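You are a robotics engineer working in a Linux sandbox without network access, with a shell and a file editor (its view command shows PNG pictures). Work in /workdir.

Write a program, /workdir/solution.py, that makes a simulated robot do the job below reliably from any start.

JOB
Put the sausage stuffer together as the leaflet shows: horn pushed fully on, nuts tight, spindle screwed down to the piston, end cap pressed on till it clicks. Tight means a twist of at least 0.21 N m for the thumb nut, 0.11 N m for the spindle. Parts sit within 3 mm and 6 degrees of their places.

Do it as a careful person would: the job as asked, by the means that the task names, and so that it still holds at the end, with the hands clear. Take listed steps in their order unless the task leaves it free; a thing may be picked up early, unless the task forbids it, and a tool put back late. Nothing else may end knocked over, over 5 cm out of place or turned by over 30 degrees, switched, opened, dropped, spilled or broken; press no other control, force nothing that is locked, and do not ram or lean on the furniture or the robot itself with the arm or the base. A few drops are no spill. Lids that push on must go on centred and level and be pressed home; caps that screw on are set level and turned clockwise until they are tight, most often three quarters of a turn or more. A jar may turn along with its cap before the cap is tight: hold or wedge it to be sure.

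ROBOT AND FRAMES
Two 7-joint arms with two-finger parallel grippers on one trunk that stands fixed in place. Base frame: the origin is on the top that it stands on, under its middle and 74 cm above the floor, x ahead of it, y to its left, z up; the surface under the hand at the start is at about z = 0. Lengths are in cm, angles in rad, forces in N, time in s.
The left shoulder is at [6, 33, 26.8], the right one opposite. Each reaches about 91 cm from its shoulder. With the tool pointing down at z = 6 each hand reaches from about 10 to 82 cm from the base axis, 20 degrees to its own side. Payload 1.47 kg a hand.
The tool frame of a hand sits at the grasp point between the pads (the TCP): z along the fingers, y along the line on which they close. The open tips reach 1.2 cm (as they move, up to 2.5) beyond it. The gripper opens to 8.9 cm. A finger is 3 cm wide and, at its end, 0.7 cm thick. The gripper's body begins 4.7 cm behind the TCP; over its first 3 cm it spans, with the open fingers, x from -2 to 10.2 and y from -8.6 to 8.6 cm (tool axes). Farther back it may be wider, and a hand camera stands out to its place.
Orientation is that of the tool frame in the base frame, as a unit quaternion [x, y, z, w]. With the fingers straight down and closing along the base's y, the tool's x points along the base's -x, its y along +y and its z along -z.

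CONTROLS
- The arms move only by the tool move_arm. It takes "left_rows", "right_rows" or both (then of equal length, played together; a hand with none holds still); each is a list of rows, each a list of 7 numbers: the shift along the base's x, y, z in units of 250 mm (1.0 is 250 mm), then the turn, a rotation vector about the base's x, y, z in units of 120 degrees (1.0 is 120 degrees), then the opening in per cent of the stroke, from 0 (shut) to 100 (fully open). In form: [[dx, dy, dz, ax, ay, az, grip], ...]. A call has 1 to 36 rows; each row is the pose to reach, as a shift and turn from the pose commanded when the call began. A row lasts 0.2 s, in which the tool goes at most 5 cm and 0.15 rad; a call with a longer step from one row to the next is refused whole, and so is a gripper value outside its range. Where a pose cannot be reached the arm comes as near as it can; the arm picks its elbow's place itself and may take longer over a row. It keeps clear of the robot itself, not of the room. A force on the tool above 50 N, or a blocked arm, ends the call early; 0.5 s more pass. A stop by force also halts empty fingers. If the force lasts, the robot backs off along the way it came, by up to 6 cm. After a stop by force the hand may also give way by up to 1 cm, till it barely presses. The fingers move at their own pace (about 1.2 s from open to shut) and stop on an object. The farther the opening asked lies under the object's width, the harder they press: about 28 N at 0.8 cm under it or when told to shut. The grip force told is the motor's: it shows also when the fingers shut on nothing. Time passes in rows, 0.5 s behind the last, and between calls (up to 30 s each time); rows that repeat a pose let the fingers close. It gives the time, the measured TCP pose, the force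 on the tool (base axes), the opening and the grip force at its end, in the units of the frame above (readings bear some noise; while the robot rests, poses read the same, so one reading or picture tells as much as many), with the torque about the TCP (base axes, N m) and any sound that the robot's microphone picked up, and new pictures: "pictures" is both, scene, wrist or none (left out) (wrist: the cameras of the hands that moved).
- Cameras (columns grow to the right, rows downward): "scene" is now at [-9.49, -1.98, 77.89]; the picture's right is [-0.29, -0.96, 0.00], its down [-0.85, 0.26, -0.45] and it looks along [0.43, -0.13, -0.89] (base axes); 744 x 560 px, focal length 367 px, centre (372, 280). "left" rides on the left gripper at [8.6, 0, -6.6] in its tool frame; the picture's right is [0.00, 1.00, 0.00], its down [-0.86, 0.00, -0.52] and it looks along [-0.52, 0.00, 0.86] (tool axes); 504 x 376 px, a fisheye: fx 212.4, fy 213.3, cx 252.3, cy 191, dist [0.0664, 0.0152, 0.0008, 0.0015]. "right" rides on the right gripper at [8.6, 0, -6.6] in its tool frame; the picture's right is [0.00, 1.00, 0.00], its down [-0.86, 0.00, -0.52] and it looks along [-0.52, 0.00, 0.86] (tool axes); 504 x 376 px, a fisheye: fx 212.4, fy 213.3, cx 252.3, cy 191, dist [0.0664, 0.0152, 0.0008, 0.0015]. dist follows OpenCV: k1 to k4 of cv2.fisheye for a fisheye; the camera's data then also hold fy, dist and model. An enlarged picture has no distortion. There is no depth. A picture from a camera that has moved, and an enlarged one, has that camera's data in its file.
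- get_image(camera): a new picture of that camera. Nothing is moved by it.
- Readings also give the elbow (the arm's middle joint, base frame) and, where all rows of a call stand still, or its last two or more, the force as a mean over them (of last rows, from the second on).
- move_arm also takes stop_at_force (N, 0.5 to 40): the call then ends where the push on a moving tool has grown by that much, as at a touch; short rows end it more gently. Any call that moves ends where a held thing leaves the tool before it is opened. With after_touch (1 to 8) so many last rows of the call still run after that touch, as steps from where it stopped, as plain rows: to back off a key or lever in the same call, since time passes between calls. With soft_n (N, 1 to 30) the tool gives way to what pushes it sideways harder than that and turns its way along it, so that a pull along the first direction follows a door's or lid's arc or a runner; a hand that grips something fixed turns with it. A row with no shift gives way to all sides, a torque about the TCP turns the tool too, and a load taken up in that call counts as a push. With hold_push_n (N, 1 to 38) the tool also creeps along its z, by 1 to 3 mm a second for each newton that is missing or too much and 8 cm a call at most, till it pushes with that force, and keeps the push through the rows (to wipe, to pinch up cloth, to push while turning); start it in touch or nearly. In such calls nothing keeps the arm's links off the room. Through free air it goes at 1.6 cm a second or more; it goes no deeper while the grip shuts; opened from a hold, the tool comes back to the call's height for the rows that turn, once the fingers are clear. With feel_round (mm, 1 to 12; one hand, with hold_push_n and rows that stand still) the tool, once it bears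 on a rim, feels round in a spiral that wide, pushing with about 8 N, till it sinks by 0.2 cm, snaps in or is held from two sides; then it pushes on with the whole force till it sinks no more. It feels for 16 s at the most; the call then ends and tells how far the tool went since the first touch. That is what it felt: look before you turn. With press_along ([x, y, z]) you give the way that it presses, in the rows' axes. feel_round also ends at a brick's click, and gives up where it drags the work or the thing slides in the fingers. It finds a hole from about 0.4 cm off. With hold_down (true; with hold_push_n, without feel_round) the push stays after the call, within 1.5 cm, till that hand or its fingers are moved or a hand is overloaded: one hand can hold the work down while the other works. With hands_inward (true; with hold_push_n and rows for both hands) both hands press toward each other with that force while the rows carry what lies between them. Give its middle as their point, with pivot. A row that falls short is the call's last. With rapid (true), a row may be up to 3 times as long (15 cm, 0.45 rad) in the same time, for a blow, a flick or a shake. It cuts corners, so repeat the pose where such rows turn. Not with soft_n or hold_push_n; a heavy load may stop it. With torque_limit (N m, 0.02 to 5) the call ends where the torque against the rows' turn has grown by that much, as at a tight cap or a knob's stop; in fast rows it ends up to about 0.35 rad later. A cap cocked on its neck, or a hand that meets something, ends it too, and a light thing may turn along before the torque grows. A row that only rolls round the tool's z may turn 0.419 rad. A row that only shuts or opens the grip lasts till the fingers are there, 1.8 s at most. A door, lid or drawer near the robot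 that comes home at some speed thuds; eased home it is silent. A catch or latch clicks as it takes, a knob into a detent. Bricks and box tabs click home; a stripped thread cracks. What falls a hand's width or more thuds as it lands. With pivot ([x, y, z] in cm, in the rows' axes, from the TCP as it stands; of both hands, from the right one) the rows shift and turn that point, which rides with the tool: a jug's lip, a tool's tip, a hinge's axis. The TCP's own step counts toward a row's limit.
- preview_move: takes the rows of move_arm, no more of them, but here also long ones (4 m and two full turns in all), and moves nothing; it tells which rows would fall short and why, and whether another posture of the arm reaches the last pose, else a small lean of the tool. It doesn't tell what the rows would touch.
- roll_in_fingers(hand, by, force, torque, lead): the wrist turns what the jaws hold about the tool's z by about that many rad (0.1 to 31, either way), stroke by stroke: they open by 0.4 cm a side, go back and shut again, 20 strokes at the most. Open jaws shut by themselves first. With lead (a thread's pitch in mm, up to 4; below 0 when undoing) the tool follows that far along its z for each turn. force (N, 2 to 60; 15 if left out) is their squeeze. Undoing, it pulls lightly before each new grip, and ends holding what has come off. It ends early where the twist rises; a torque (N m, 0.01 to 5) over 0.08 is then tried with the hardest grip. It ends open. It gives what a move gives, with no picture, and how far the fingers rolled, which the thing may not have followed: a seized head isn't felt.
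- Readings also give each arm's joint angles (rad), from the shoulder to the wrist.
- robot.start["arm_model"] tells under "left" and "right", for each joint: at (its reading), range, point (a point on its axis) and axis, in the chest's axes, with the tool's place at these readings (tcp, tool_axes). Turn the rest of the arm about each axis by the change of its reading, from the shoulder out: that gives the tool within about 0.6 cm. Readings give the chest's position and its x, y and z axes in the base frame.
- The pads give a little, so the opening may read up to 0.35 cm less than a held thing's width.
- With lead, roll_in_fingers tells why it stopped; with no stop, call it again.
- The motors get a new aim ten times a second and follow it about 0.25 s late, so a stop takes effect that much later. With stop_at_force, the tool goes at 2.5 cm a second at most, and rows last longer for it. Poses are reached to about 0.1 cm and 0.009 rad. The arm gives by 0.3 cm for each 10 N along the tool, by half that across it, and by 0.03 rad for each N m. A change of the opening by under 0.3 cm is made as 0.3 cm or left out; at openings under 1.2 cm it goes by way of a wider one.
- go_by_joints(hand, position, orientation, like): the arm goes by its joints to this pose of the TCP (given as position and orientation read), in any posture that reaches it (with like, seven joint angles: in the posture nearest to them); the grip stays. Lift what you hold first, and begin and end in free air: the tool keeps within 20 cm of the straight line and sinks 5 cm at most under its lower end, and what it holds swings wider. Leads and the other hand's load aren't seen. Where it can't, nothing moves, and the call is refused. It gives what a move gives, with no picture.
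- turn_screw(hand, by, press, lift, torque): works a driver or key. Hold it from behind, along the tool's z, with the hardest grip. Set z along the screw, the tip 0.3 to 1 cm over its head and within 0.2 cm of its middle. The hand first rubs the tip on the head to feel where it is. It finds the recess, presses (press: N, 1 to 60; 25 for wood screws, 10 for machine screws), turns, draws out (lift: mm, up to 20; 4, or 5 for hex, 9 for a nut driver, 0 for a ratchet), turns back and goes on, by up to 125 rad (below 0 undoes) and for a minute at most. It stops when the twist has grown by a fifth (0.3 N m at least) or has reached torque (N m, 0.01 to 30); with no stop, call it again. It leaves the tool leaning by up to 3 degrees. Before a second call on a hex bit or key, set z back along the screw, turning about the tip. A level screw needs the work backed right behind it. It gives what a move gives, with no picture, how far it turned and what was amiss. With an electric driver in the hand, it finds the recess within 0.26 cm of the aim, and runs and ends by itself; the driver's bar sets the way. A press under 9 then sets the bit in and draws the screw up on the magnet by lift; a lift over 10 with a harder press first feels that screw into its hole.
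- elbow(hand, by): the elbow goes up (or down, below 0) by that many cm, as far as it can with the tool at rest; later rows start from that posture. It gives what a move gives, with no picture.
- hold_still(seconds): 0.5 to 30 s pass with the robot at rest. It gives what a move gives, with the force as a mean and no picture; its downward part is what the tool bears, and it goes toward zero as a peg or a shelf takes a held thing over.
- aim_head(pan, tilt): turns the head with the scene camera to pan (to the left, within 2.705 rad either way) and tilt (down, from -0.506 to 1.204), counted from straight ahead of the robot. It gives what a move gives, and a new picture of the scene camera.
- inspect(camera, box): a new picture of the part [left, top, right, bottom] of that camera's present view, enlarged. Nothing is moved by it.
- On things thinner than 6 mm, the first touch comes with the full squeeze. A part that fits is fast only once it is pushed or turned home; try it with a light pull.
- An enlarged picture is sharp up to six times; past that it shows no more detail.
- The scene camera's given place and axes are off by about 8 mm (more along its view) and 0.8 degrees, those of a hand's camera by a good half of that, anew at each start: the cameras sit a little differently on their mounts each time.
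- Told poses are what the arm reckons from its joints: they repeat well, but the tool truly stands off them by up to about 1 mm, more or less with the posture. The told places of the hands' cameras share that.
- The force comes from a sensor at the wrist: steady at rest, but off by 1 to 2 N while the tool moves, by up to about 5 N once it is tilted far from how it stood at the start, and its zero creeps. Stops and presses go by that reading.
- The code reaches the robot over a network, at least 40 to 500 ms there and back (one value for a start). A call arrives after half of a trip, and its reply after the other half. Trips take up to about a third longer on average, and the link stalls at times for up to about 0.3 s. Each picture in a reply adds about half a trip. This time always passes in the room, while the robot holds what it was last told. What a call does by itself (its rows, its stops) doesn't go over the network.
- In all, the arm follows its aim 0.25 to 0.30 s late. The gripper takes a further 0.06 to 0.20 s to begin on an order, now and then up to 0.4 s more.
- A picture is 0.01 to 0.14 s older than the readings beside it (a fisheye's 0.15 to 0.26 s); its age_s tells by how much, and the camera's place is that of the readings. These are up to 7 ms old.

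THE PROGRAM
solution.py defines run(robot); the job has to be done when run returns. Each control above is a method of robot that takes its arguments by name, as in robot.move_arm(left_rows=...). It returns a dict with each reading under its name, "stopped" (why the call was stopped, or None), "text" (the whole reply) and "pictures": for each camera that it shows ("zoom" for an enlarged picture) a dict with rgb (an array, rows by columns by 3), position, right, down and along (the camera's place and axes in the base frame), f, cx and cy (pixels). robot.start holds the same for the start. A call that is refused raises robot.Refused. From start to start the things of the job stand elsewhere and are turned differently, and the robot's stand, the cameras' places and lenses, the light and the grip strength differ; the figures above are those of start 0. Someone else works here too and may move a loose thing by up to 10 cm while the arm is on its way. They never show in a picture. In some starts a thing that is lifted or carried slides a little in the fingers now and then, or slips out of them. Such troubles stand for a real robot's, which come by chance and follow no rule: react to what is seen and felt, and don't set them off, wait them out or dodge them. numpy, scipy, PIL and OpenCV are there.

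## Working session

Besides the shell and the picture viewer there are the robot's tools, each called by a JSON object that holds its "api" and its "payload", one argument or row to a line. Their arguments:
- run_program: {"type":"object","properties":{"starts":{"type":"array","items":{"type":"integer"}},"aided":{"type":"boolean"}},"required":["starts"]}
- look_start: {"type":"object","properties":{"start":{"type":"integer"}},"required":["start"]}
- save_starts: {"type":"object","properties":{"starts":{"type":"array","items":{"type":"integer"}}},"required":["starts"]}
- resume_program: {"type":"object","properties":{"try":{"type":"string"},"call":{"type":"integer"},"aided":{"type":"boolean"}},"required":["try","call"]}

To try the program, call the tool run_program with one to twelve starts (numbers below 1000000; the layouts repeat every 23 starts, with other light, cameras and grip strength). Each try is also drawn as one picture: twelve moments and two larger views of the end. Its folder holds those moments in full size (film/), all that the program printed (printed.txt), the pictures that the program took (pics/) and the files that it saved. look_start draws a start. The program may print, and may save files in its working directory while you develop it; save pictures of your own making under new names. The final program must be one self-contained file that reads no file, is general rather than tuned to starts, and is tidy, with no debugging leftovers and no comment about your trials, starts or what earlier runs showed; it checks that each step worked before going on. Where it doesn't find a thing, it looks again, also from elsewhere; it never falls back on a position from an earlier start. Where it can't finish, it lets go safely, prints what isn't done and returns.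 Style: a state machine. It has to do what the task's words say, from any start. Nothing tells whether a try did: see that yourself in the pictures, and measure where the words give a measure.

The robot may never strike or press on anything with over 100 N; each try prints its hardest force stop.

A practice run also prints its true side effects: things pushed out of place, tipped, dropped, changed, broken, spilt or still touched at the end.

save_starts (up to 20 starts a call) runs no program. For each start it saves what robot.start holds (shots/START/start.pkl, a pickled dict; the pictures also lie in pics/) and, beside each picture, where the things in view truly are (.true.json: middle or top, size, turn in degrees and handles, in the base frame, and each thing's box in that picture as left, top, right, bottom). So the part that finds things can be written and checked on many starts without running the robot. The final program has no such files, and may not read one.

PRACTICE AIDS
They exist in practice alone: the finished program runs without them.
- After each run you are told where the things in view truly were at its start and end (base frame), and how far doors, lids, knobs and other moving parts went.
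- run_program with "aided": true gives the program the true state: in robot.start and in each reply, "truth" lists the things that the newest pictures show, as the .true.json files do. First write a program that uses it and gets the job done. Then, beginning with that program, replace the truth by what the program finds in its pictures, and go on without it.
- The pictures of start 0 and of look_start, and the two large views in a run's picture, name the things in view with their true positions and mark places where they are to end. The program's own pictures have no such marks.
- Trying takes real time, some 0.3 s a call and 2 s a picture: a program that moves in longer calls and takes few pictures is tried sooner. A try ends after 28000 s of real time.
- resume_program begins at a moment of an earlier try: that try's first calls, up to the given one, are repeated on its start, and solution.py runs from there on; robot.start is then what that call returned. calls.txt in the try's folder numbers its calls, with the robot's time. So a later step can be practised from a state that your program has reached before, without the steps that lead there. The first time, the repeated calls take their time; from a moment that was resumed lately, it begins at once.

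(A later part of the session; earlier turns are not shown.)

```bash
cd /workdir; cat src/a_geometry.py src/b_pictures.py
```

```text
from dataclasses import dataclass, field
from itertools import product

import cv2
import numpy as np
from scipy.sparse.csgraph import dijkstra
from scipy.spatial.transform import Rotation

PI = np.pi
UP = np.array([0.0, 0.0, 1.0])
HANDS = ("left", "right")


# ------------------------------------------------------------------ geometry

def vec(*values):
    return np.array(values, float)


def unit(v):
    return v / np.maximum(np.linalg.norm(v, axis=-1, keepdims=True), 1e-12)


def wrap(angle, period=2 * PI):
    return (angle + period / 2) % period - period / 2


def turn(rotvec):
    return Rotation.from_rotvec(rotvec).as_matrix()


def turn_of(matrix):
    return Rotation.from_matrix(matrix).as_rotvec()


def heading(angle):
    return vec(np.cos(angle), np.sin(angle), 0)


def level_grid(xs, ys, z=0.0):
    return np.stack(np.broadcast_arrays(xs[:, None], ys[None], z), -1).astype(float)


class Pose:
    """A place and an attitude; `a @ b` is pose or points b, given in a's frame."""

    def __init__(self, p=(0, 0, 0), R=None):
        self.p = np.array(p, float)
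        self.R = np.eye(3) if R is None else R

    @classmethod
    def flat(cls, x, y, z=0.0, yaw=0.0):
        return cls((x, y, z), turn(yaw * UP))

    def __matmul__(self, other):
        if isinstance(other, Pose):
            return Pose(self.p + self.R @ other.p, self.R @ other.R)
        return np.asarray(other, float) @ self.R.T + self.p

    def inverse(self):
        return Pose(-self.R.T @ self.p, self.R.T)

    def shifted(self, shift):
        return Pose(self.p + shift, self.R)

    def nudged(self, step):
        """Shifted by step[:3] and turned by step[3:], both in its own axes."""
        return self @ Pose(step[:3], turn(step[3:]))

    @property
    def yaw(self):
        return np.arctan2(self.R[1, 0] - self.R[0, 1], self.R[0, 0] + self.R[1, 1])

    @property
    def tilt(self):
        return np.arccos(np.clip(self.R[2, 2], -1, 1))


def tool_down(p, yaw, lean=0.0):
    """Fingers down, camera looking toward `yaw`; `lean` swings the fingers that way."""
    return Pose(p, turn(yaw * UP) @ turn(vec(0, -lean, 0)) @ np.diag([-1.0, 1.0, -1.0]))


def tool_yaw(tool):
    return np.arctan2(-tool.R[0, 1], tool.R[1, 1])


class Solids:
    """Upright boxes and cylinders, each in a pose, that tell their distance to points."""

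    def __init__(self, items):
        self.items = list(items)
        self.centre = np.array([pose.p for pose, _, _ in self.items]).reshape(-1, 3)
        self.axes = np.array([pose.R for pose, _, _ in self.items]).reshape(-1, 3, 3)
        self.half = np.array([half for _, half, _ in self.items], float).reshape(-1, 3)
        self.radius = np.array([radius for _, _, radius in self.items], float)

    def distance(self, points):
        best = np.full(points.shape[:-1], 99.0)
        for centre, axes, half, radius in zip(self.centre, self.axes, self.half, self.radius):
            q = np.abs((points - centre) @ axes) - half
            x, y, z = q[..., 0], q[..., 1], q[..., 2]
            side = np.hypot(np.maximum(x, 0), np.maximum(y, 0)) + np.minimum(np.maximum(x, y), 0) - radius
            gap = np.hypot(np.maximum(side, 0), np.maximum(z, 0)) + np.minimum(np.maximum(side, z), 0)
            best = np.minimum(best, gap)
        return best


def box(x, y, z):
    """A solid spanning these (low, high) ranges."""
    spans = np.array([x, y, z], float)
    return Pose(spans.mean(1)), (spans[:, 1] - spans[:, 0]) / 2, 0.0


def drum(radius, z0, z1, x=0.0, y=0.0):
    return Pose((x, y, (z0 + z1) / 2)), vec(0, 0, (z1 - z0) / 2), radius


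def placed(pose, solids):
    return [(pose @ own, half, radius) for own, half, radius in solids]


# ------------------------------------------------------------------ pictures

class Picture:
    """An undistorted picture and its camera; `mount` corrects the camera's told pose."""

    def __init__(self, data, mount=np.zeros(6)):
        self.rgb = np.asarray(data["rgb"], np.float32)
        axes = np.array([data["right"], data["down"], data["along"]], float).T
        self.told = Pose(data["position"], turn(turn_of(axes)))
        self.camera = self.told.nudged(mount)
        self.f = data["f"]
        self.centre = vec(data["cx"], data["cy"]) - 0.5
        self.size = vec(self.rgb.shape[1], self.rgb.shape[0])
        self.smooth = cv2.GaussianBlur(self.rgb, (0, 0), 0.8)
        self.faint = 5.0

    def project(self, points, camera=None):
        camera = camera or self.camera
        local = (points - camera.p) @ camera.R
        return self.centre + self.f * local[..., :2] / np.maximum(local[..., 2:], 1e-3)

    def inside(self, pixels, margin=2):
        return np.all((pixels >= margin) & (pixels < self.size - 1 - margin), -1)

    def on_level(self, pixels, z):
        rays = np.concatenate([(pixels - self.centre) / self.f, np.ones_like(pixels[..., :1])], -1) @ self.camera.R.T
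        return self.camera.p + rays * ((z - self.camera.p[2]) / rays[..., 2:])

    def scale(self, point):
        """Pixels to the centimetre at a point."""
        return self.f / ((point - self.camera.p) @ self.camera.R[:, 2])


def sample(image, pixels):
    flat = np.asarray(pixels, np.float32).reshape(-1, 2)
    rows = -(-len(flat) // 1024)
    grid = np.resize(flat, (rows, 1024, 2))
    values = cv2.remap(image, grid, None, cv2.INTER_LINEAR, borderMode=cv2.BORDER_REPLICATE)
    return values.reshape((-1,) + image.shape[2:])[:len(flat)].reshape(pixels.shape[:-1] + image.shape[2:])


def lens_pixels(lens, local):
    """Pixels of points (in camera axes) in a camera's own, unenlarged view."""
    out = np.maximum(np.hypot(local[:, 0], local[:, 1]), 1e-9)
    angle = np.arctan2(out, local[:, 2])
    if lens.get("model") == "fisheye":
        radius = angle * (1 + sum(k * angle ** (2 * i + 2) for i, k in enumerate(lens["dist"])))
    else:
        radius = np.tan(np.minimum(angle, 1.5))
    return vec(lens["cx"], lens["cy"]) + vec(lens["f"], lens.get("fy", lens["f"])) * local[:, :2] * (radius / out)[:, None]


# ------------------------------------------------------- outlines and fitting

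def circle(radius, z, x=0.0, y=0.0, count=40):
    angle = (np.arange(count) + 0.5) * 2 * PI / count
    out = np.stack([np.cos(angle), np.sin(angle), 0 * angle], 1)
    return vec(x, y, z) + radius * out, np.cross(UP, out)


def line(a, b, count=12):
    a, b = np.array(a, float), np.array(b, float)
    share = (np.arange(count)[:, None] + 1) / (count + 1)
    return a + share * (b - a), np.tile(unit(b - a), (count, 1))


def polygon(corners, z, count=12):
    corners = [(*corner, z) for corner in corners]
    sides = [line(a, b, count) for a, b in zip(corners, corners[1:] + corners[:1])]
    return np.concatenate([p for p, _ in sides]), np.concatenate([t for _, t in sides])


def moved(pose, edge):
    return pose @ edge[0], edge[1] @ pose.R.T


class Flank:
    """The two sides of a cone frustum as they show from an eye; the cone stands on the z axis of `pose`."""

    def __init__(self, r0, z0, r1, z1, pose=Pose(), count=8):
        self.r0, self.z0, self.r1, self.z1, self.pose, self.count = r0, z0, r1, z1, pose, count

    def edge(self, eye):
        eye = self.pose.inverse() @ eye
        radius_at_eye = self.r0 + (self.r1 - self.r0) * (eye[2] - self.z0) / (self.z1 - self.z0)
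        spread = np.arccos(np.clip(radius_at_eye / max(np.hypot(*eye[:2]), 1e-6), -1, 1))
        outs = [heading(np.arctan2(eye[1], eye[0]) + side * spread) for side in (-1, 1)]
        sides = [line(out * self.r0 + self.z0 * UP, out * self.r1 + self.z1 * UP, self.count) for out in outs]
        return moved(self.pose, [np.concatenate(both) for both in zip(*sides)])


class Shape:
    """A rigid thing: the edges that show in pictures and the solids that fill it."""

    def __init__(self, edges, solids):
        self.edges, self.solids = edges, solids

    def outline(self, eye):
        edges = [edge.edge(eye) if isinstance(edge, Flank) else edge for edge in self.edges]
        return np.concatenate([p for p, _ in edges]), np.concatenate([t for _, t in edges])

    def bounds(self, margin=0.0):
        """Corners of the box round its edges."""
        points = self.outline(vec(30, 20, 50))[0]
        low, high = points.min(0) - margin, points.max(0) + margin
        return np.array([(x, y, z) for x in (low[0], high[0]) for y in (low[1], high[1]) for z in (low[2], high[2])])


class Group(Shape):
    """Shapes in their poses, as one rigid thing; only edges within `radius` of its origin count."""

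    def __init__(self, members, radius=np.inf):
        super().__init__([], [solid for shape, pose in members for solid in placed(pose, shape.solids)])
        self.members, self.radius = members, radius

    def outline(self, eye):
        edges = [moved(pose, shape.outline(pose.inverse() @ eye)) for shape, pose in self.members]
        points, tangents = (np.concatenate(both) for both in zip(*edges))
        near = np.linalg.norm(points, axis=1) < self.radius
        return points[near], tangents[near]


RAY_STEPS = np.r_[0.12, 0.25, 0.45, np.arange(0.7, 6, 0.35), np.arange(6, 24, 0.6)]


def hidden(points, eye, solids):
    """Which points lie behind a solid, as seen from the eye."""
    to_eye = eye - points
    steps = np.minimum(RAY_STEPS, np.linalg.norm(to_eye, axis=1)[:, None] - 1.0)
    return Solids(solids).distance(points[:, None] + steps[..., None] * unit(to_eye)[:, None]).min(1) < -0.03


def visible_outline(picture, shape, pose, screens=(), camera=None):
    """Points and tangents (in the shape's frame) of the edges that a picture should show."""
    camera = camera or picture.camera
    points, tangents = shape.outline(pose.inverse() @ camera.p)
    world = pose @ points
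    shown = picture.inside(picture.project(world, camera), 4)
    shown &= ~hidden(world, camera.p, placed(pose, shape.solids) + list(screens))
    return points[shown], tangents[shown]


def across(picture, pose, points, tangents, camera=None):
    """Pixels of edge points and the unit directions across the edges there."""
    pixels = picture.project(pose @ points, camera)
    along = unit(picture.project(pose @ (points + 0.01 * tangents), camera) - pixels)
    return pixels, along[:, ::-1] * vec(-1, 1)


def find_edges(picture, pixels, normals, reach):
    """Offsets along the normals to the clearest step of colour within reach, and how clear it is (0 to 1)."""
    offsets = np.arange(-reach - 1.5, reach + 1.6, 0.5)
    along = normals[:, ::-1] * vec(1, -1)
    grid = (pixels[:, None, None] + offsets[:, None, None] * normals[:, None, None]
            + np.linspace(-3, 3, 5)[:, None] * along[:, None, None])
    profile = sample(picture.smooth, grid).mean(2)
    slope = np.linalg.norm(profile[:, 4:] - profile[:, :-4], axis=-1) / 2
    offsets = offsets[3:-3]
    before, here, after = slope[:, :-2], slope[:, 1:-1], slope[:, 2:]
    peaks = np.where((here >= before) & (here > after), np.sqrt(here) * np.exp(-0.5 * (offsets / reach) ** 2), 0)
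    rows, best = np.arange(len(pixels)), peaks.argmax(1)
    before, here, after = before[rows, best], here[rows, best], after[rows, best]
    shift = 0.25 * (before - after) / np.minimum(before - 2 * here + after, -1e-6)
    clarity = here ** 2 / (here ** 2 + picture.faint ** 2) * (peaks[rows, best] > 0)
    return offsets[best] + np.clip(shift, -0.5, 0.5), clarity


def adjust(shape, pictures, unpack, spread, reaches, screens):
    """Robust least squares of an outline on the pictures' edges. `unpack` turns the unknowns, which are
    expected within `spread` of zero, into the shape's pose and the cameras. Gives them and the support."""
    spread = np.array(spread, float)
    free = np.flatnonzero(spread)
    x, support = np.zeros(len(spread)), 0.0
    for reach in reaches:
        pose, cameras = unpack(x)
        marks, clarity = [], []
        for picture, camera in zip(pictures, cameras):
            points, tangents = visible_outline(picture, shape, pose, screens, camera)
            if len(points) < 6:
                return x, 0.0
            pixels, normals = across(picture, pose, points, tangents, camera)
            offsets, clear = find_edges(picture, pixels, normals, reach)
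            marks.append((points, pixels + offsets[:, None] * normals, normals))
            clarity.append(clear)
        clarity = np.concatenate(clarity)

        def misses(values):
            at, eyes = unpack(values)
            return np.concatenate([np.sum((picture.project(at @ points, eye) - edges) * normals, 1)
                                   for picture, eye, (points, edges, normals) in zip(pictures, eyes, marks)])

        miss = misses(x)
        J = np.stack([(misses(x + 1e-4 * np.eye(len(x))[i]) - miss) / 1e-4 for i in free], 1)
        step = np.zeros(len(free))
        for width in (0.8, 0.6, 0.45, 0.35, 0.3, 0.3):
            weight = clarity / (1 + ((miss + J @ step) / (width * reach)) ** 2) ** 2
            step = -np.linalg.solve(J.T @ (weight[:, None] * J) + np.diag(spread[free] ** -2),
                                    J.T @ (weight * miss) + x[free] / spread[free] ** 2)
        x[free] += step
        support = np.mean(clarity * (np.abs(miss + J @ step) < 1.2))
    return x, support


def fit(shape, pose, pictures, spread, screens=(), reaches=(7, 5, 3, 2.5)):
    """The pose near the given one that lays a shape on the pictures' edges, and the share of it that they bear out."""
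    cameras = [picture.camera for picture in pictures]
    x, support = adjust(shape, pictures, lambda x: (pose.nudged(x), cameras), spread, reaches, screens)
    return pose.nudged(x), support


def edge_field(picture, blur):
    """For each pixel, the doubled direction of its colour step, with a length from 0 (none) to 1 (clear)."""
    image = cv2.GaussianBlur(picture.rgb, (0, 0), blur)
    dx, dy = (cv2.Sobel(image, cv2.CV_32F, *order, scale=blur / 8) for order in ((1, 0), (0, 1)))
    steps = np.dstack([(dx * dx - dy * dy).sum(2), 2 * (dx * dy).sum(2)])
    return steps / (np.linalg.norm(steps, axis=2, keepdims=True) + picture.faint ** 2)


LEVEL = np.eye(3)[:2]


def search(picture, shape, poses, radius, screens=(), axes=LEVEL):
    """The best match of a shape within `radius` (along the given axes) of any of these poses, and its score."""
    scale = picture.scale(poses[0].p)
    step = max(2.5 / scale, radius / 28)
    steps = edge_field(picture, max(1.0, 0.45 * step * scale))
    ticks = np.arange(-int(radius / step), int(radius / step) + 1) * step
    shifts = np.array(list(product(ticks, repeat=len(axes)))) @ axes
    shifts = shifts[np.linalg.norm(shifts, axis=1) <= radius + 1e-6]
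    best = poses[0], 0.0
    for pose in poses:
        points, tangents = visible_outline(picture, shape, pose, screens)
        if len(points) < 6:
            continue
        normals = across(picture, pose, points, tangents)[1]
        wanted = np.stack([normals[:, 0] ** 2 - normals[:, 1] ** 2, 2 * normals[:, 0] * normals[:, 1]], 1)
        pixels = picture.project((pose @ points) + shifts[:, None])
        scores = np.mean(np.sum(sample(steps, pixels) * wanted, 2) * picture.inside(pixels), 1)
        if scores.max() > best[1]:
            best = pose.shifted(shifts[scores.argmax()]), scores.max()
    return best
```

```bash
cd /workdir; cat src/c_parts.py src/d_kinematics.py
```

```text
# --------------------------------------------------------------------- parts
# Each part's frame lies on its axis at its underside; the horn's lies in its middle, with y toward its socket.

def rectangle(half_x, half_y):
    return [(-half_x, -half_y), (half_x, -half_y), (half_x, half_y), (-half_x, half_y)]


def hexagon(radius):
    return [tuple(radius * heading(k * PI / 3)[:2]) for k in range(6)]


def lying(z):
    """A frame at this height whose z runs along -y."""
    return Pose((0, 0, z), turn(vec(PI / 2, 0, 0)))


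PLATE_TOP, SHOULDER, STUD_TOP = 1.8, 13.0, 15.8
POST_X, AXIS_Y, DISH_Y = 5.8, 4.5, -6.3
SPOUT_Z, SPOUT_END = 4.2, 6.42
POSTS = [Pose((x, AXIS_Y, 0)) for x in (-POST_X, POST_X)]

BASE = Shape(
    [polygon(rectangle(7.97, 9.465), PLATE_TOP, 20), circle(3.205, PLATE_TOP, 0, AXIS_Y),
     circle(2.51, PLATE_TOP, 0, DISH_Y)]
    + [edge for post in POSTS for edge in (moved(post, circle(0.8, SHOULDER, count=24)),
                                           moved(post, circle(0.29, STUD_TOP, count=12)),
                                           Flank(0.4, SHOULDER + 0.3, 0.4, 15.2, post, 6))],
    [box((-8, 8), (-9.5, 9.5), (0, PLATE_TOP)), box((1, 1.7), (0.5, 1.1), (0, 6)), box((-1.7, -1), (0.5, 1.1), (0, 6))]
    + [solid for post in POSTS for solid in placed(post, [drum(0.8, 0, SHOULDER), drum(0.4, 0, 15.4),
                                                          drum(0.29, 0, STUD_TOP)])])
DISH = Shape([circle(2.6, 2.2), circle(2.3, 2.2), Flank(2.3, 0.1, 2.3, 0.7, count=3)],
             [drum(2.3, 0, 2.2), drum(2.6, 2.0, 2.2)])
BARREL = Shape([circle(3.0, 10), circle(2.82, 10), circle(2.7, 9.85), Flank(3.0, 1, 3.0, 9),
                Flank(0.8, 3.3, 0.8, 6.1, lying(SPOUT_Z), 12), moved(lying(SPOUT_Z), circle(0.54, SPOUT_END, count=20))],
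               [drum(3.0, 0, 9.8)] + placed(lying(SPOUT_Z), [drum(0.8, 0, SPOUT_END)]))
HORN = Shape([Flank(1.3, -4.1, 1.3, -1.6, lying(0)), Flank(1.3, -1.6, 0.775, 0.1, lying(0), 6),
              Flank(0.775, 0.1, 0.775, 4.1, lying(0), 12), moved(lying(0), circle(1.3, -4.1, count=24)),
              moved(lying(0), circle(0.775, 4.1, count=20))],
             placed(lying(0), [drum(1.29, -4.1, -1.6), drum(1.0, -1.6, -0.7), drum(0.765, -4.1, 4.1)]))
PISTON = Shape([circle(2.64, 1.2), circle(0.8, 4.2, count=24), Flank(0.9, 1.6, 0.9, 4.0)],
               [drum(2.64, 0, 1.2), drum(0.9, 0, 4.1)])
CROSSBAR = Shape([line((-7.5, y, 1.2), (7.5, y, 1.2), 24) for y in (-1.59, 1.59)]
                 + [line((x, -1.59, 1.2), (x, 1.59, 1.2), 10) for x in (-7.5, 7.5)]
                 + [circle(0.62, 1.1, count=16)] + [circle(0.43, 1.1, x, count=16) for x in (-POST_X, POST_X)],
                 [box((-7.5, 7.5), (-1.6, 1.6), (0, 1.1))])
NUT = Shape([circle(1.48, 1.4, count=61), circle(0.427, 1.4, count=24)], [drum(1.48, 0, 1.4)])
SPINDLE = Shape([circle(1.38, 8.8, count=61), Flank(0.4, 10.7, 0.4, 11.4, count=5), circle(0.3, 11.6, count=16),
                 Flank(0.6, 8.9, 0.6, 9.5, count=4), Flank(0.58, 0.2, 0.58, 7.4, count=14), circle(0.58, 0.12)],
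                [drum(1.38, 7.6, 8.8), drum(0.58, 0.1, 9.6), drum(0.48, 0.1, 10.6), drum(0.39, 0.1, 11.5)])
HEX = Shape([line((*corner, 9.6), (*corner, 10.5), 10) for corner in hexagon(0.57)] + [polygon(hexagon(0.57), 9.6, 5)],
            [drum(0.47, 9.0, 10.6), drum(0.39, 9.0, 11.5)])
RING = Shape([circle(1.3, 0.8), circle(0.643, 0.8, count=24)], [drum(1.3, 0, 0.8)])
KNOB = Pose((6.4, 0, 0))
CRANK = Shape([circle(1.3, 1.0), polygon(hexagon(0.61), 1.0, 4), Flank(0.93, 0.8, 1.14, 3.8, KNOB),
               moved(KNOB, circle(0.8, 4.4, count=16)), moved(KNOB, circle(1.15, 4.0, count=24))]
              + [line((1.3, y, 0.65), (5.3, y, 0.65)) for y in (-0.69, 0.69)],
              [drum(1.3, 0, 1.0), box((0, 7.5), (-0.69, 0.69), (0, 0.65))]
              + placed(KNOB, [drum(0.93, 0, 4.1), drum(1.08, 3, 4.0)]))
CAP = Shape([Flank(1.1, 0.1, 1.1, 1.3, count=5), circle(1.1, 1.4), circle(1.1, 0.0)], [drum(1.1, 0, 1.5)])

HORN_ON_REST, SPINDLE_ON_REST = Pose((-3.0, 0, 2.67)), Pose((3.5, 0, 0.8))
REST = Shape([polygon(rectangle(6, 5), 0.8, 12), moved(Pose((3.5, 0, 0)), polygon(rectangle(1.8, 1.8), 3.2, 6))],
             [box((-6, 6), (-5, 5), (0, 0.8)), box((1.7, 5.3), (-1.8, 1.8), (0, 3.2))]
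             + [box(x, y, (0, 2.5)) for x, y in (((-5.15, -4.4), (2.45, 3.25)), ((-1.6, -0.85), (2.45, 3.25)),
                                                 ((-5.15, -3.85), (-3.45, -2.65)), ((-2.15, -0.85), (-3.45, -2.65)))])
LEAFLET_FACE = Pose((0, -1.98, 13.25), turn(vec(PI / 3, 0, 0)))
LEAFLET = Shape([moved(LEAFLET_FACE, polygon(rectangle(21, 15.3), 0, 30))],
                placed(LEAFLET_FACE, [box((-21, 21), (-15.3, 15.3), (-7, 0))]) + [box((-21, 21), (3, 9.7), (0, 15))])
TABLE_HALF = 39.0, 60.0

SHAPES = {"base": BASE, "dish": DISH, "barrel": BARREL, "horn": HORN, "piston": PISTON, "crossbar": CROSSBAR,
          "first nut": NUT, "second nut": NUT, "spindle": SPINDLE, "ring": RING, "crank": CRANK, "cap": CAP,
          "rest": REST, "leaflet": LEAFLET}


# --------------------------------------------------------------------- steps

def spins(count):
    return [Pose.flat(0, 0, 0, 2 * PI * k / count) for k in range(count)]


@dataclass
class Step:
    """How one part goes on. Distances "short" of the seat are counted along `back`, in the part's frame."""
    name: str
    partners: tuple           # what it goes on; the seat is given in the frame of the first
    seat: tuple
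    entry: float              # this far short it first meets its partner
    standoff: float           # from this far short the hand looks at both
    width: float              # where it is gripped: its width, the height of the finger tips, and the place along y
    tip: float
    along: float = 0.0
    alike: list = field(default_factory=lambda: spins(12))    # turns that leave it the same
    yaws: tuple = (0.0,)      # directions from which it can be gripped, besides those turns
    back: tuple = (0, 0, 1)
    shut: float = 0.0
    slack: float = 1.4        # how much the fingers open to let it go
    play: float = 0.0         # how far it can shift sideways in its seat
    pushes: tuple = (10.0,)
    pitch: float = 0.0        # of its thread, which takes it down the last `travel` cm
    travel: float = 0.0
    torque: float = 0.0
    stands: bool = True       # whether it can be set down on the table

    @property
    def shape(self):
        return SHAPES[self.name]

    def grasps(self, leans):
        """Tool poses in the part's frame. A leaning hand takes it nearer to the pads' lower corner."""
        grasps = []
        for lean, yaw in product(leans, self.yaws):
            tips = tool_down((0, self.along, self.tip + 0.7 * abs(np.sin(lean))), yaw, lean)
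            grasps += [alike @ tips @ Pose((-0.8 * np.sign(lean), 0, -finger_reach(self.width))) for alike in self.alike]
        return grasps


NUT_STEP = dict(partners=("base", "crossbar"), entry=1.6, standoff=5.6, width=3.0, tip=0.3,
                pitch=0.125, travel=0.8, torque=0.33)
STEPS = [
    Step("dish", ("base",), (0, DISH_Y, 1.0), entry=0.9, standoff=12, width=5.2, tip=1.1, shut=4.6, play=0.25,
         pushes=(5.0,)),
    Step("barrel", ("base",), (0, AXIS_Y, 1.0), entry=5.2, standoff=12, width=6.0, tip=8.0, alike=spins(1),
         yaws=np.arange(24) * PI / 12, play=0.25, pushes=(8.0,)),
    Step("horn", ("barrel",), (0, -8.45, SPOUT_Z), entry=2.1, standoff=5.2, width=2.56, tip=-0.7, along=0.7,
         alike=[Pose(R=turn(vec(0, roll, 0))) for roll in (0, -0.35, 0.35, -0.6, 0.6)], yaws=(PI / 2, -PI / 2),
         back=(0, -1, 0), pushes=(20.0, 30.0, 40.0), stands=False),
    Step("piston", ("barrel",), (0, 0, 6.8), entry=3.2, standoff=8.5, width=1.8, tip=2.9, slack=0.8),
    Step("crossbar", ("base",), (0, AXIS_Y, SHOULDER), entry=2.8, standoff=6.8, width=3.2, tip=0.2, alike=spins(2),
         pushes=(12.0,)),
    Step("first nut", seat=(POST_X, AXIS_Y, 14.2), **NUT_STEP),
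    Step("second nut", seat=(-POST_X, AXIS_Y, 14.2), **NUT_STEP),
    Step("spindle", ("crossbar",), (0, 0, -0.8), entry=2.0, standoff=5.0, width=2.8, tip=7.3, alike=spins(6),
         yaws=(0, PI / 6), pitch=0.175, travel=1.0, torque=0.22, stands=False),
    Step("ring", ("spindle",), (0, 0, 8.8), entry=2.8, standoff=6.8, width=2.6, tip=0.2),
    Step("crank", ("spindle", "ring"), (0, 0, 9.6), entry=2.0, standoff=6.0, width=2.32, tip=0.2, alike=spins(1),
         yaws=(0, PI)),
    Step("cap", ("spindle", "crank"), (0, 0, 10.6), entry=1.0, standoff=5.0, width=2.2, tip=0.3,
         pushes=(25.0, 40.0)),
]


# ---------------------------------------------------------------- kinematics

STROKE = 8.88


def finger_reach(opening):
    """How far the finger tips stand beyond the TCP; they swing on 5.5 cm links."""
    return np.sqrt(5.5 ** 2 - (opening / 2 - 0.89) ** 2) - 3.0


def gripper_balls(opening):
    """Spheres (x, y, z, radius) in the tool frame that fill out the gripper."""
    tip, half = finger_reach(opening), opening / 2
    balls = []
    for side in (-1, 1):
        for x in (-1.15, 0, 1.15):
            balls.append((x, side * (half + 0.35), tip - 0.38, 0.38))
        for x in (-0.9, 0.9):
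            balls += [(x, side * (half + 0.65), tip - up, 0.68) for up in (1.5, 2.5, 3.5)]
        balls += [(0, side * (half + 1.4), tip - 4.4, 1.3), (0, side * (half + 2.8), tip - 5.5, 1.0),
                  (0, side * (half + 4.0), tip - 6.5, 1.0), (0, side * (half + 3.4), tip - 7.8, 1.0),
                  (0, side * 3.2, -6.8, 2.2), (0, side * 2.3, -9.5, 3.1), (-4.3, side * 0.9, -9.0, 1.4)]
        balls += [(8.6, side * 1.0, z, 1.7) for z in (-6.4, -8.2)]
    balls += [(0, 0, -6.8, 2.2), (-4.0, 0, -11.0, 2.0), (5.5, 0, -10.8, 1.4), (0, 0, -13.0, 4.4)]
    return np.array(balls, float)


def gripper_screens(opening):
    """The fingers and the palm in the tool frame, as they hide things from the hand's camera."""
    tip, half = finger_reach(opening), opening / 2
    return [box((-2.2, 2.2), (-4.2, 4.2), (-12, -4.4))] + [
        box((-1.6, 1.6), sorted((side * half, side * (half + thick))), (tip - 9, tip - back))
        for side in (-1, 1) for thick, back in ((0.9, -0.1), (1.5, 0.8), (4.5, 3.8))]


class Chain:
    """One arm's joints and a coarse model of its links. Postures come in rows of seven angles."""

    def __init__(self, model, chest, side):
        self.side = side
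        self.zero = np.array(model["at"])
        self.low, self.high = np.array(model["range"]).T
        self.points = np.array(model["point"]) + chest
        self.axes = unit(np.array(model["axis"]))
        self.tcp = np.array(model["tcp"]) + chest
        self.tool = turn(turn_of(np.array(model["tool_axes"]).T))
        self.foot = self.points[0] * vec(1, 1, 0)

    def forward(self, q):
        """Joint points, joint axes, TCP and tool axes."""
        R = np.tile(np.eye(3), (len(q), 1, 1))
        t = np.zeros((len(q), 3))
        points, axes = [], []
        for i, (point, axis) in enumerate(zip(self.points, self.axes)):
            points.append(R @ point + t)
            axes.append(R @ axis)
            R = R @ turn((q[:, i] - self.zero[i])[:, None] * axis)
            t = points[-1] - R @ point
        return np.stack(points, 1), np.stack(axes, 1), R @ self.tcp + t, R @ self.tool

    def pose(self, q):
        _, _, p, R = self.forward(q[None])
        return Pose(p[0], R[0])

    def solve(self, q, p, R, rounds=14):
        """Postures near q, with the same elbow swivel (joint 3), at these tool poses; and which of them exist."""
        q = np.array(q, float)
        free = [0, 1, 3, 4, 5, 6]
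        for _ in range(rounds):
            points, axes, at, has = self.forward(q)
            error = np.concatenate([(p - at) / 30, turn_of(R @ has.transpose(0, 2, 1))], 1)
            J = np.concatenate([np.cross(axes, at[:, None] - points) / 30, axes], 2)[:, free]
            step = np.linalg.solve(J @ J.transpose(0, 2, 1) + 1e-4 * np.eye(6), J @ error[..., None])[..., 0]
            q[:, free] += step / np.maximum(1, np.abs(step).max(1, keepdims=True) / 0.5)
        return q, np.abs(error).max(1) < 2e-3

    def postures(self, p, R, swivel):
        """Elbow-up postures at tool poses, each with its elbow swivel; and which of them exist."""
        wrist = p - 25 * R[:, :, 2] - self.foot
        azimuth = self.side * np.arctan2(wrist[:, 1], wrist[:, 0])
        seeds = np.tile(vec(0, -0.2, 0, 2.2, 0, 1.0, 0), (len(p), 1))
        seeds[:, 0], seeds[:, 2] = azimuth - 0.8 * swivel, swivel
        seeds[:, 6] = azimuth - self.side * np.arctan2(-R[:, 0, 1], R[:, 1, 1]) + PI
        q, found = self.solve(seeds, p, R)
        q[:, 6] = wrap(q[:, 6])
        return q, found

    def slack(self, q):
        """How far each posture is from its nearest joint stop."""
        return np.minimum(q - self.low, self.high - q).min(-1)

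    def balls(self, q, in_tool):
        """Spheres of the trunk end, of the elbow and forearm, and of the hand: centres and radii of each group."""
        points, axes, p, R = self.forward(q)
        shoulder, upper, elbow, wrist, flange = (points[:, i] for i in (1, 2, 3, 4, 6))
        up, back = unit(upper - shoulder), -R[:, :, 2]
        fore = axes[:, 4] * np.sign(np.sum(axes[:, 4] * (wrist - elbow), 1))[:, None]
        hinge, bend, twist = (self.side * axes[:, i] for i in (1, 3, 5))
        corner = wrist - 34.2 * fore
        near = [(shoulder - drop * UP, r) for drop, r in ((26, 6.3), (21, 5.0), (16, 4.9), (11, 4.9), (6, 4.9))]
        near += [(shoulder + out * hinge + rise * up, 4.9)
                 for out, rise in ((-1.5, 0), (4, 0), (9, 0), (9, 5.5), (9, 11), (4, 11.5), (-1, 12))]
        middle = [(shoulder + 18 * up, 4.8), (upper - 4 * up, 4.8), (wrist - 6 * fore - 5 * twist, 3.6)]
        middle += [(joint + out * bend, 4.4) for joint in (elbow, corner) for out in (1.5, -3.5, -8.3)]
        middle += [(wrist - behind * fore, 4.3) for behind in (28, 22, 17, 12)]
        hand = [(wrist - 5 * twist, 4.0), (wrist, 4.2), (flange + 10 * back, 4.4), (flange + 4 * back, 4.2)]
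        groups = [(np.stack([c for c, _ in group], 1), np.array([r for _, r in group]))
                  for group in (near, middle, hand)]
        carried = p[:, None] + in_tool[:, :3] @ R.transpose(0, 2, 1)
        groups[2] = np.concatenate([groups[2][0], carried], 1), np.r_[groups[2][1], in_tool[:, 3]]
        return groups


def gap_between(a, b):
    """Least gap between two groups of spheres, for each posture."""
    squares = (a[0] ** 2).sum(2)[:, :, None] + (b[0] ** 2).sum(2)[:, None] - 2 * a[0] @ b[0].transpose(0, 2, 1)
    return (np.sqrt(np.maximum(squares, 0)) - a[1][:, None] - b[1]).min((1, 2))


def joined(groups):
    return np.concatenate([c for c, _ in groups], 1), np.concatenate([r for _, r in groups])


def screened(eye, points, spheres):
    """For each posture, which points lie behind its spheres as seen from the eye."""
    centres, radii = spheres[0] - eye, spheres[1]
    along = centres @ unit(points - eye).T
    aside = (centres ** 2).sum(2)[..., None] - along ** 2
    return ((aside < radii[:, None] ** 2) & (along > 0) & (along < np.linalg.norm(points - eye, axis=1))).any(1)
```

```bash
cd /workdir; cat src/e_arm.py src/f_scene.py
```

```text
# ---------------------------------------------------------------------- arms

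class Trouble(Exception):
    """A step did not go as planned."""


SWIVELS = vec(0.0, -0.35, 0.35, -0.7, 0.7, -1.1, 1.1)
MAST = [drum(4.2, 0, 62), drum(6.0, 0, 2), box((-16, 2), (-8, 8), (62, 90))]
CRUISE = 13.0
UNDER_CRUISE = box((-150, 150), (-150, 150), (-10, CRUISE - 2.5))
LEAST_SAFETY = 0.5


class Arm:
    """Readings, clearance and motion of one arm. A safety is a clearance in units of the one that is wanted."""

    def __init__(self, cell, name):
        start = cell.robot.start
        self.cell, self.name = cell, name
        self.chain = Chain(start["arm_model"][name], np.array(start["chest position"]), 1 if name == "right" else -1)
        self.read(start)
        self.grip = self.opening
        self.load = np.zeros((0, 4))
        self.lens = start["pictures"][name]
        self.eye = self.tool.inverse() @ Picture(self.lens).told
        self.mount = np.zeros(6)

    def read(self, reply):
        def get(key):
            return np.array(reply[f"{self.name}_{key}"])
        self.tool = Pose(get("position"), Rotation.from_quat(get("orientation")).as_matrix())
        self.q, self.force = get("joint angles"), get("ft_force")
        self.opening, self.squeeze = float(get("opening")), float(get("grip_force"))

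    @property
    def other(self):
        return self.cell.arms["left" if self.name == "right" else "right"]

    @property
    def camera(self):
        return (self.tool @ self.eye).nudged(self.mount)

    def in_tool(self):
        return np.concatenate([gripper_balls(self.opening), self.load])

    def body(self, q=None):
        return joined(self.chain.balls(self.q[None] if q is None else q, self.in_tool()))

    def column(self):
        """The part of the arm that no posture moves aside."""
        centres, radii = self.body()
        return centres[:, :6], radii[:6]

    def safety(self, q, in_tool, things, other, margin):
        """How safe each posture is; the hand wants `margin` from the things."""
        near, middle, hand = self.chain.balls(q, in_tool)
        centres, radii = joined([(near[0][:, 5:], near[1][5:]), middle, hand])
        upper_arm, forearm = (middle[0][:, :2], middle[1][:2]), (middle[0][:, -2:], middle[1][-2:])
        return np.min([
            gap_between(hand, joined([near, upper_arm])) / 2.0,
            gap_between(forearm, near) / 1.0,
            gap_between((centres, radii), other) / 2.0,
            (self.cell.room.distance(centres) - radii).min(1) / 2.0,
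            (things.distance(hand[0]) - hand[1]).min(1) / margin,
            (self.chain.slack(q) - 0.01) / 0.08], 0)

    def rate(self, ways, opening, solids, spin=False):
        """For each way (a few tool poses in a row) its cost and its best postures; no way through costs inf.
        With `spin`, the hand also has to be free to roll all round at the last pose."""
        def stacked(k):
            return (np.repeat([way[k].p for way in ways], len(SWIVELS), 0),
                    np.repeat([way[k].R for way in ways], len(SWIVELS), 0))

        q, found = self.chain.postures(*stacked(0), np.tile(SWIVELS, len(ways)))
        postures = [q]
        for k in range(1, len(ways[0])):
            q, reached = self.chain.solve(q, *stacked(k), rounds=7)
            postures.append(q)
            found &= reached
        rolled = [np.c_[q[:, :6], np.full(len(q), roll)] for roll in np.linspace(-2.9, 2.9, 12)] if spin else []
        surroundings = gripper_balls(opening), Solids(solids), self.other.column(), 0.8
        safety = np.where(found, 1.5, 0.0)
        for q in postures[::-1] + rolled:
            alive = safety >= LEAST_SAFETY
            if alive.any():
                safety[alive] = np.minimum(safety[alive], self.safety(q[alive], *surroundings))
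        cost = 10 * (1.5 - safety) + np.abs(postures[0][:, 2]) + 0.2 * np.abs(postures[0] - self.q).sum(1)
        cost = np.where(safety >= LEAST_SAFETY, cost, np.inf).reshape(len(ways), -1)
        best = cost.argmin(1) + np.arange(len(ways)) * len(SWIVELS)
        return cost.min(1), np.stack(postures, 1)[best]

    def parks(self):
        """Postures that hold the hand high over the arm's own foot."""
        return np.array([[azimuth, lean, 0, bend, 0, 2.0, self.q[6].clip(-2.8, 2.8)]
                         for azimuth in np.linspace(-2.8, 2.8, 17) for lean, bend in ((-0.9, 2.0), (-0.4, 1.0))])

    def route(self, goal, solids):
        """A list of postures that leads to the goal, high over the table and clear of everything."""
        surroundings = self.in_tool(), Solids(solids + [UNDER_CRUISE]), self.other.body(), 2.5
        ends = np.array([self.q, goal])
        at_ends = self.safety(ends, *surroundings)

        def clear(q):
            wanted = at_ends - 0.15 + 0.7 * np.abs(q[:, None] - ends).max(2)
            return self.safety(q, *surroundings) >= np.minimum(wanted.min(1), 1.0)

        def passable(a, b):
            return clear(np.linspace(a, b, 2 + int(np.abs(b - a).max() / 0.03))).all()

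        if passable(*ends):
            return ends
        dice = np.random.default_rng(self.cell.calls)
        shares = dice.uniform(-0.3, 1.3, (500, 3)).clip(0, 1)[:, [0, 1, 1, 1, 1, 1, 2]]
        bends = dice.normal(size=(500, 3)) * dice.uniform(0.05, 0.6, (500, 1))
        nodes = ends[0] + shares * (ends[1] - ends[0]) + bends @ vec([1, 0, 0, 0, 0, 0, 0], [0, 1, 0, 0, 0, -1, 0],
                                                                     [0, 0, 0, 1, 0, -1, 0])
        nodes = np.concatenate([ends, nodes[clear(nodes)][:250]])
        lengths = np.linalg.norm((nodes[:, None] - nodes) * vec(1, 1, 1, 1, 1, 1, 0.3), axis=2)
        lengths += 0.3 * lengths ** 2 * (lengths > 1.5) + 0.25
        tried = set()
        for _ in range(600):
            before = dijkstra(lengths, indices=0, return_predecessors=True)[1]
            path = [1]
            while path[0] > 0:
                path.insert(0, before[path[0]])
            if path[0] < 0:
                break
            for a, b in zip(path, path[1:]):
                if (a, b) not in tried and not passable(nodes[a], nodes[b]):
                    lengths[a, b] = lengths[b, a] = 0
                    break
                tried.add((a, b))
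            else:
                return nodes[path]
        raise Trouble(f"the {self.name} arm finds no clear route")

    def follow(self, route):
        """Goes through a route by joints, in legs short enough to be taken as they are planned."""
        for a, b in zip(route, route[1:]):
            change = np.abs(b - a)
            legs = int(np.ceil(max(change[:6].max() / 0.8, change[6] / 2.4))) if change.max() > 2e-3 else 0
            for q in np.linspace(a, b, legs + 1)[1:]:
                tool = self.chain.pose(q)
                reply = self.cell.call("go_by_joints", hand=self.name, position=tool.p.tolist(), like=q.tolist(),
                                       orientation=Rotation.from_matrix(tool.R).as_quat().tolist())
                if reply["stopped"] or np.abs(self.q - q).max() > 0.5:
                    raise Trouble(f"the {self.name} arm left its route: {reply['stopped']}")

    def go(self, goal, solids):
        self.follow(self.route(goal, solids))

    def park(self, solids, other_postures=None):
        """Parks where the arm hides little of the table and leaves room for these postures of the other arm."""
        q = self.parks()
        safety = self.safety(q, self.in_tool(), Solids(solids), self.other.column(), 2.5)
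        body = self.body(q)
        cost = 0.3 * np.abs(q - self.q).sum(1) + 10 * np.maximum(1.5 - safety, 0)
        if other_postures is None:
            cost += 20 * screened(self.cell.head, self.cell.spots, body).mean(1)
        else:
            centres, radii = self.other.body(other_postures)
            needed = centres.reshape(1, -1, 3), np.tile(radii, len(centres))
            cost += 3 * np.maximum(6 - gap_between((body[0][:, 6:], body[1][6:]), needed), 0)
        for index in np.argsort(cost)[:3]:
            try:
                route = self.route(q[index], solids)
            except Trouble:
                continue
            if np.abs(q[index] - self.q).max() > 0.1:
                self.follow(route)
            return
        raise Trouble(f"the {self.name} arm cannot get out of the way")

    def rows(self, tool, step=3.0, rest=0):
        """The move_arm rows that lead straight to a pose, `step` cm a row, and stay there for `rest` rows."""
        shift, spin = tool.p - self.tool.p, turn_of(tool.R @ self.tool.R.T)
        count = min(int(np.ceil(max(1, np.linalg.norm(shift) / step, np.linalg.norm(spin) / 0.12))), 36 - rest)
        grip = float(np.clip(100 * self.grip / STROKE, 0, 100))
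        return [[*(share * shift / 25).tolist(), *(share * spin / (2 * PI / 3)).tolist(), grip]
                for share in np.minimum(np.arange(1, count + rest + 1) / count, 1)]

    def move(self, tool, step=3.0, rest=0, **options):
        return self.cell.call("move_arm", **{f"{self.name}_rows": self.rows(tool, step, rest)}, **options)

    def settle_at(self, tool, step=2.0):
        """Goes to a pose as exactly as the arm can."""
        for _ in range(3):
            stopped = self.move(tool, step, rest=1)["stopped"]
            miss = np.abs(self.tool.p - tool.p).max()
            if stopped or miss < 0.045:
                break
        if stopped or miss > 0.2:
            raise Trouble(f"the {self.name} hand is {miss:.1f} cm off its aim: {stopped}")

        self.grip = opening
        self.move(self.tool)

    def look(self, points):
        """An enlarged picture of the hand's camera that takes in these points."""
        pixels = lens_pixels(self.lens, self.camera.inverse() @ points)
        size = np.array(self.lens["rgb"].shape[1::-1])
        low = np.clip(pixels.min(0) - 2, 0, size - 12)
        high = np.clip(pixels.max(0) + 2, low + 12, size)
        reply = self.cell.robot.inspect(camera=self.name, box=[int(v) for v in (*low, *high)])
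        return Picture(reply["pictures"]["zoom"], self.mount)

    def screens(self):
        return placed(self.tool, gripper_screens(self.opening))


class Cell:
    """The robot with its two arms, and the table and walls around it."""

    def __init__(self, robot):
        self.robot, self.calls = robot, 0
        self.arms = {name: Arm(self, name) for name in HANDS}
        self.head = np.array(robot.start["pictures"]["scene"]["position"])
        self.table = self.room = self.spots = None

    def call(self, control, **arguments):
        self.calls += 1
        try:
            reply = getattr(self.robot, control)(**arguments)
        except self.robot.Refused as refusal:
            raise Trouble(f"{control} was refused: {refusal}") from refusal
        for arm in self.arms.values():
            arm.read(reply)
        return reply

    def rest(self):
        """Lets the arms and the pictures catch up."""
        self.call("hold_still", seconds=0.5)

    def set_table(self, table):
        """Walls stand at the table's back and right, a counter with things on it at its left."""
        depth, width = TABLE_HALF
        self.table = table
        self.room = Solids(MAST + placed(table, [box((depth, 200), (-200, 200), (0, 300)),
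                                                 box((-200, 200), (-200, -width), (0, 300))]))
        self.counter = placed(table, [box((-depth, depth), (width + 3, 200), (0, 26))])
        spots = table @ level_grid(np.arange(3 - depth, depth, 3.0), np.arange(3 - width, width, 3.0)).reshape(-1, 3)
        feet = [arm.chain.foot for arm in self.arms.values()] + [vec(0, 0, 0)]
        self.spots = spots[(spots[:, 0] > -3) & np.all([np.linalg.norm(spots - foot, axis=1) > 7 for foot in feet], 0)]


# --------------------------------------------------------------------- scene

def tint(rgb):
    """Colour without brightness: the logarithms of red and of blue against green."""
    logs = np.log(rgb + 4)
    return np.stack([logs[..., 0] - logs[..., 1], logs[..., 2] - logs[..., 1]], -1)


def find_table(picture):
    """The pose of the table top: the rectangle of its size that covers the most wood."""
    ahead = picture.project(level_grid(np.arange(8.0, 42), np.arange(-30.0, 30)))
    wood = np.median(tint(sample(picture.smooth, ahead)), (0, 1))
    is_wood = (np.linalg.norm(tint(picture.smooth) - wood, axis=2) < 0.15).astype(np.float32)
    grid, best = level_grid(np.arange(-100.0, 130), np.arange(-130.0, 130)), (0.4, None)
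    for yaw in np.radians(np.arange(-80, 81)):
        points = Pose.flat(0, 0, 0, yaw) @ grid
        pixels = picture.project(points)
        cover = cv2.blur(sample(is_wood, pixels) * picture.inside(pixels),
                         tuple(int(2 * half) for half in TABLE_HALF[::-1]), borderType=cv2.BORDER_CONSTANT)
        if cover.max() > best[0]:
            best = cover.max(), Pose.flat(*points.reshape(-1, 3)[cover.argmax()], yaw)
    if best[1] is None:
        raise Trouble("the table doesn't show")
    return best[1]


class Scene:
    """Where the things are, as far as that is known, and the search for those that aren't."""

    def __init__(self, cell):
        self.cell = cell
        self.poses = {}
        self.lost = set(SHAPES)
        self.rides_on = {"horn": "rest", "spindle": "rest"}
        self.anchored = False

    def solids(self, *skip):
        return [solid for name, pose in self.poses.items() if name not in skip
                for solid in placed(pose, SHAPES[name].solids)]

    def missing(self):
        return bool(self.lost)

    def forget(self, name):
        self.lost.add(self.rides_on.get(name, name))

    def move(self, name, pose):
        """Sets a thing's pose; what it stands on and what stands on that go along."""
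        carrier, change = self.rides_on.get(name, name), pose @ self.poses[name].inverse()
        for other in self.poses:
            if self.rides_on.get(other, other) == carrier:
                self.poses[other] = change @ self.poses[other]

    def lift(self, name):
        self.rides_on.pop(name, None)

    def mount(self, name, pose):
        self.poses[name], self.rides_on[name] = pose, "base"

    def anchor(self, base):
        """Takes the base's exact pose; the first time, its error also corrects all else that the head saw."""
        if not self.anchored:
            error = base.p - self.poses["base"].p
            self.poses = {name: pose.shifted(error) for name, pose in self.poses.items()}
        self.anchored = True
        self.move("base", base)

    def free_spots(self, name):
        """Spots on the table, near the base, with room for a part and the hand round it."""
        cell = self.cell
        spots, size = cell.spots, np.linalg.norm(SHAPES[name].bounds()[:, :2], axis=1).max()
        room = np.minimum(Solids(self.solids(name)).distance(spots + UP), cell.room.distance(spots) - 10) - size
        edge = np.min(TABLE_HALF - np.abs(cell.table.inverse() @ spots)[:, :2], 1) - size
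        reach = np.array([np.linalg.norm(spots - arm.chain.foot, axis=1) for arm in cell.arms.values()])
        awkward = np.maximum(7 - room, 0) + np.maximum(np.abs(reach - 44) - 19, 0).sum(0)
        cost = np.linalg.norm(spots - self.poses["base"].p, axis=1) + 5 * awkward
        cost[(room < 2.5) | (edge < 4)] = np.inf
        return spots[np.argsort(cost)[:12]]

    def overview(self):
        """The head's view of the whole table, pieced together from enlarged pictures."""
        whole = self.cell.call("aim_head", pan=0.0, tilt=1.2)["pictures"]["scene"]
        self.cell.head = np.array(whole["position"])
        picture, zoom = Picture(whole), 3
        pixels = picture.project(np.concatenate([self.cell.spots, self.cell.spots + 12 * UP]))
        low, high = np.maximum(pixels.min(0) - 10, 0), np.minimum(pixels.max(0) + 10, picture.size)
        tile = (picture.size / zoom).astype(int)
        rgb = cv2.resize(picture.rgb, None, fx=zoom, fy=zoom)
        centre = (picture.centre + 0.5) * zoom - 0.5
        for corner in product(*(np.linspace(a, max(a, b - side), int(np.ceil((b - a) / (side - 4))))
                                for a, b, side in zip(low, high, tile))):
            corner = np.minimum(corner, picture.size - tile).astype(int)
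            part = Picture(self.cell.robot.inspect(camera="scene", box=np.r_[corner, corner + tile].tolist())
                           ["pictures"]["zoom"])
            scale = zoom * picture.f / part.f
            cv2.warpAffine(part.rgb, np.c_[scale * np.eye(2), centre - scale * part.centre], rgb.shape[1::-1], rgb,
                           borderMode=cv2.BORDER_TRANSPARENT)
        return Picture({**whole, "rgb": rgb, "f": zoom * whole["f"], "cx": zoom * whole["cx"], "cy": zoom * whole["cy"]})

    def clear_view(self):
        cell = self.cell
        if cell.table is None:
            whole = cell.call("aim_head", pan=0.0, tilt=1.2)["pictures"]["scene"]
            cell.head = np.array(whole["position"])
            cell.set_table(find_table(Picture(whole)))
        for arm in cell.arms.values():
            arm.park(self.solids() + cell.counter + ([] if self.poses else [box((-150, 150), (-150, 150), (0, 24))]))
```

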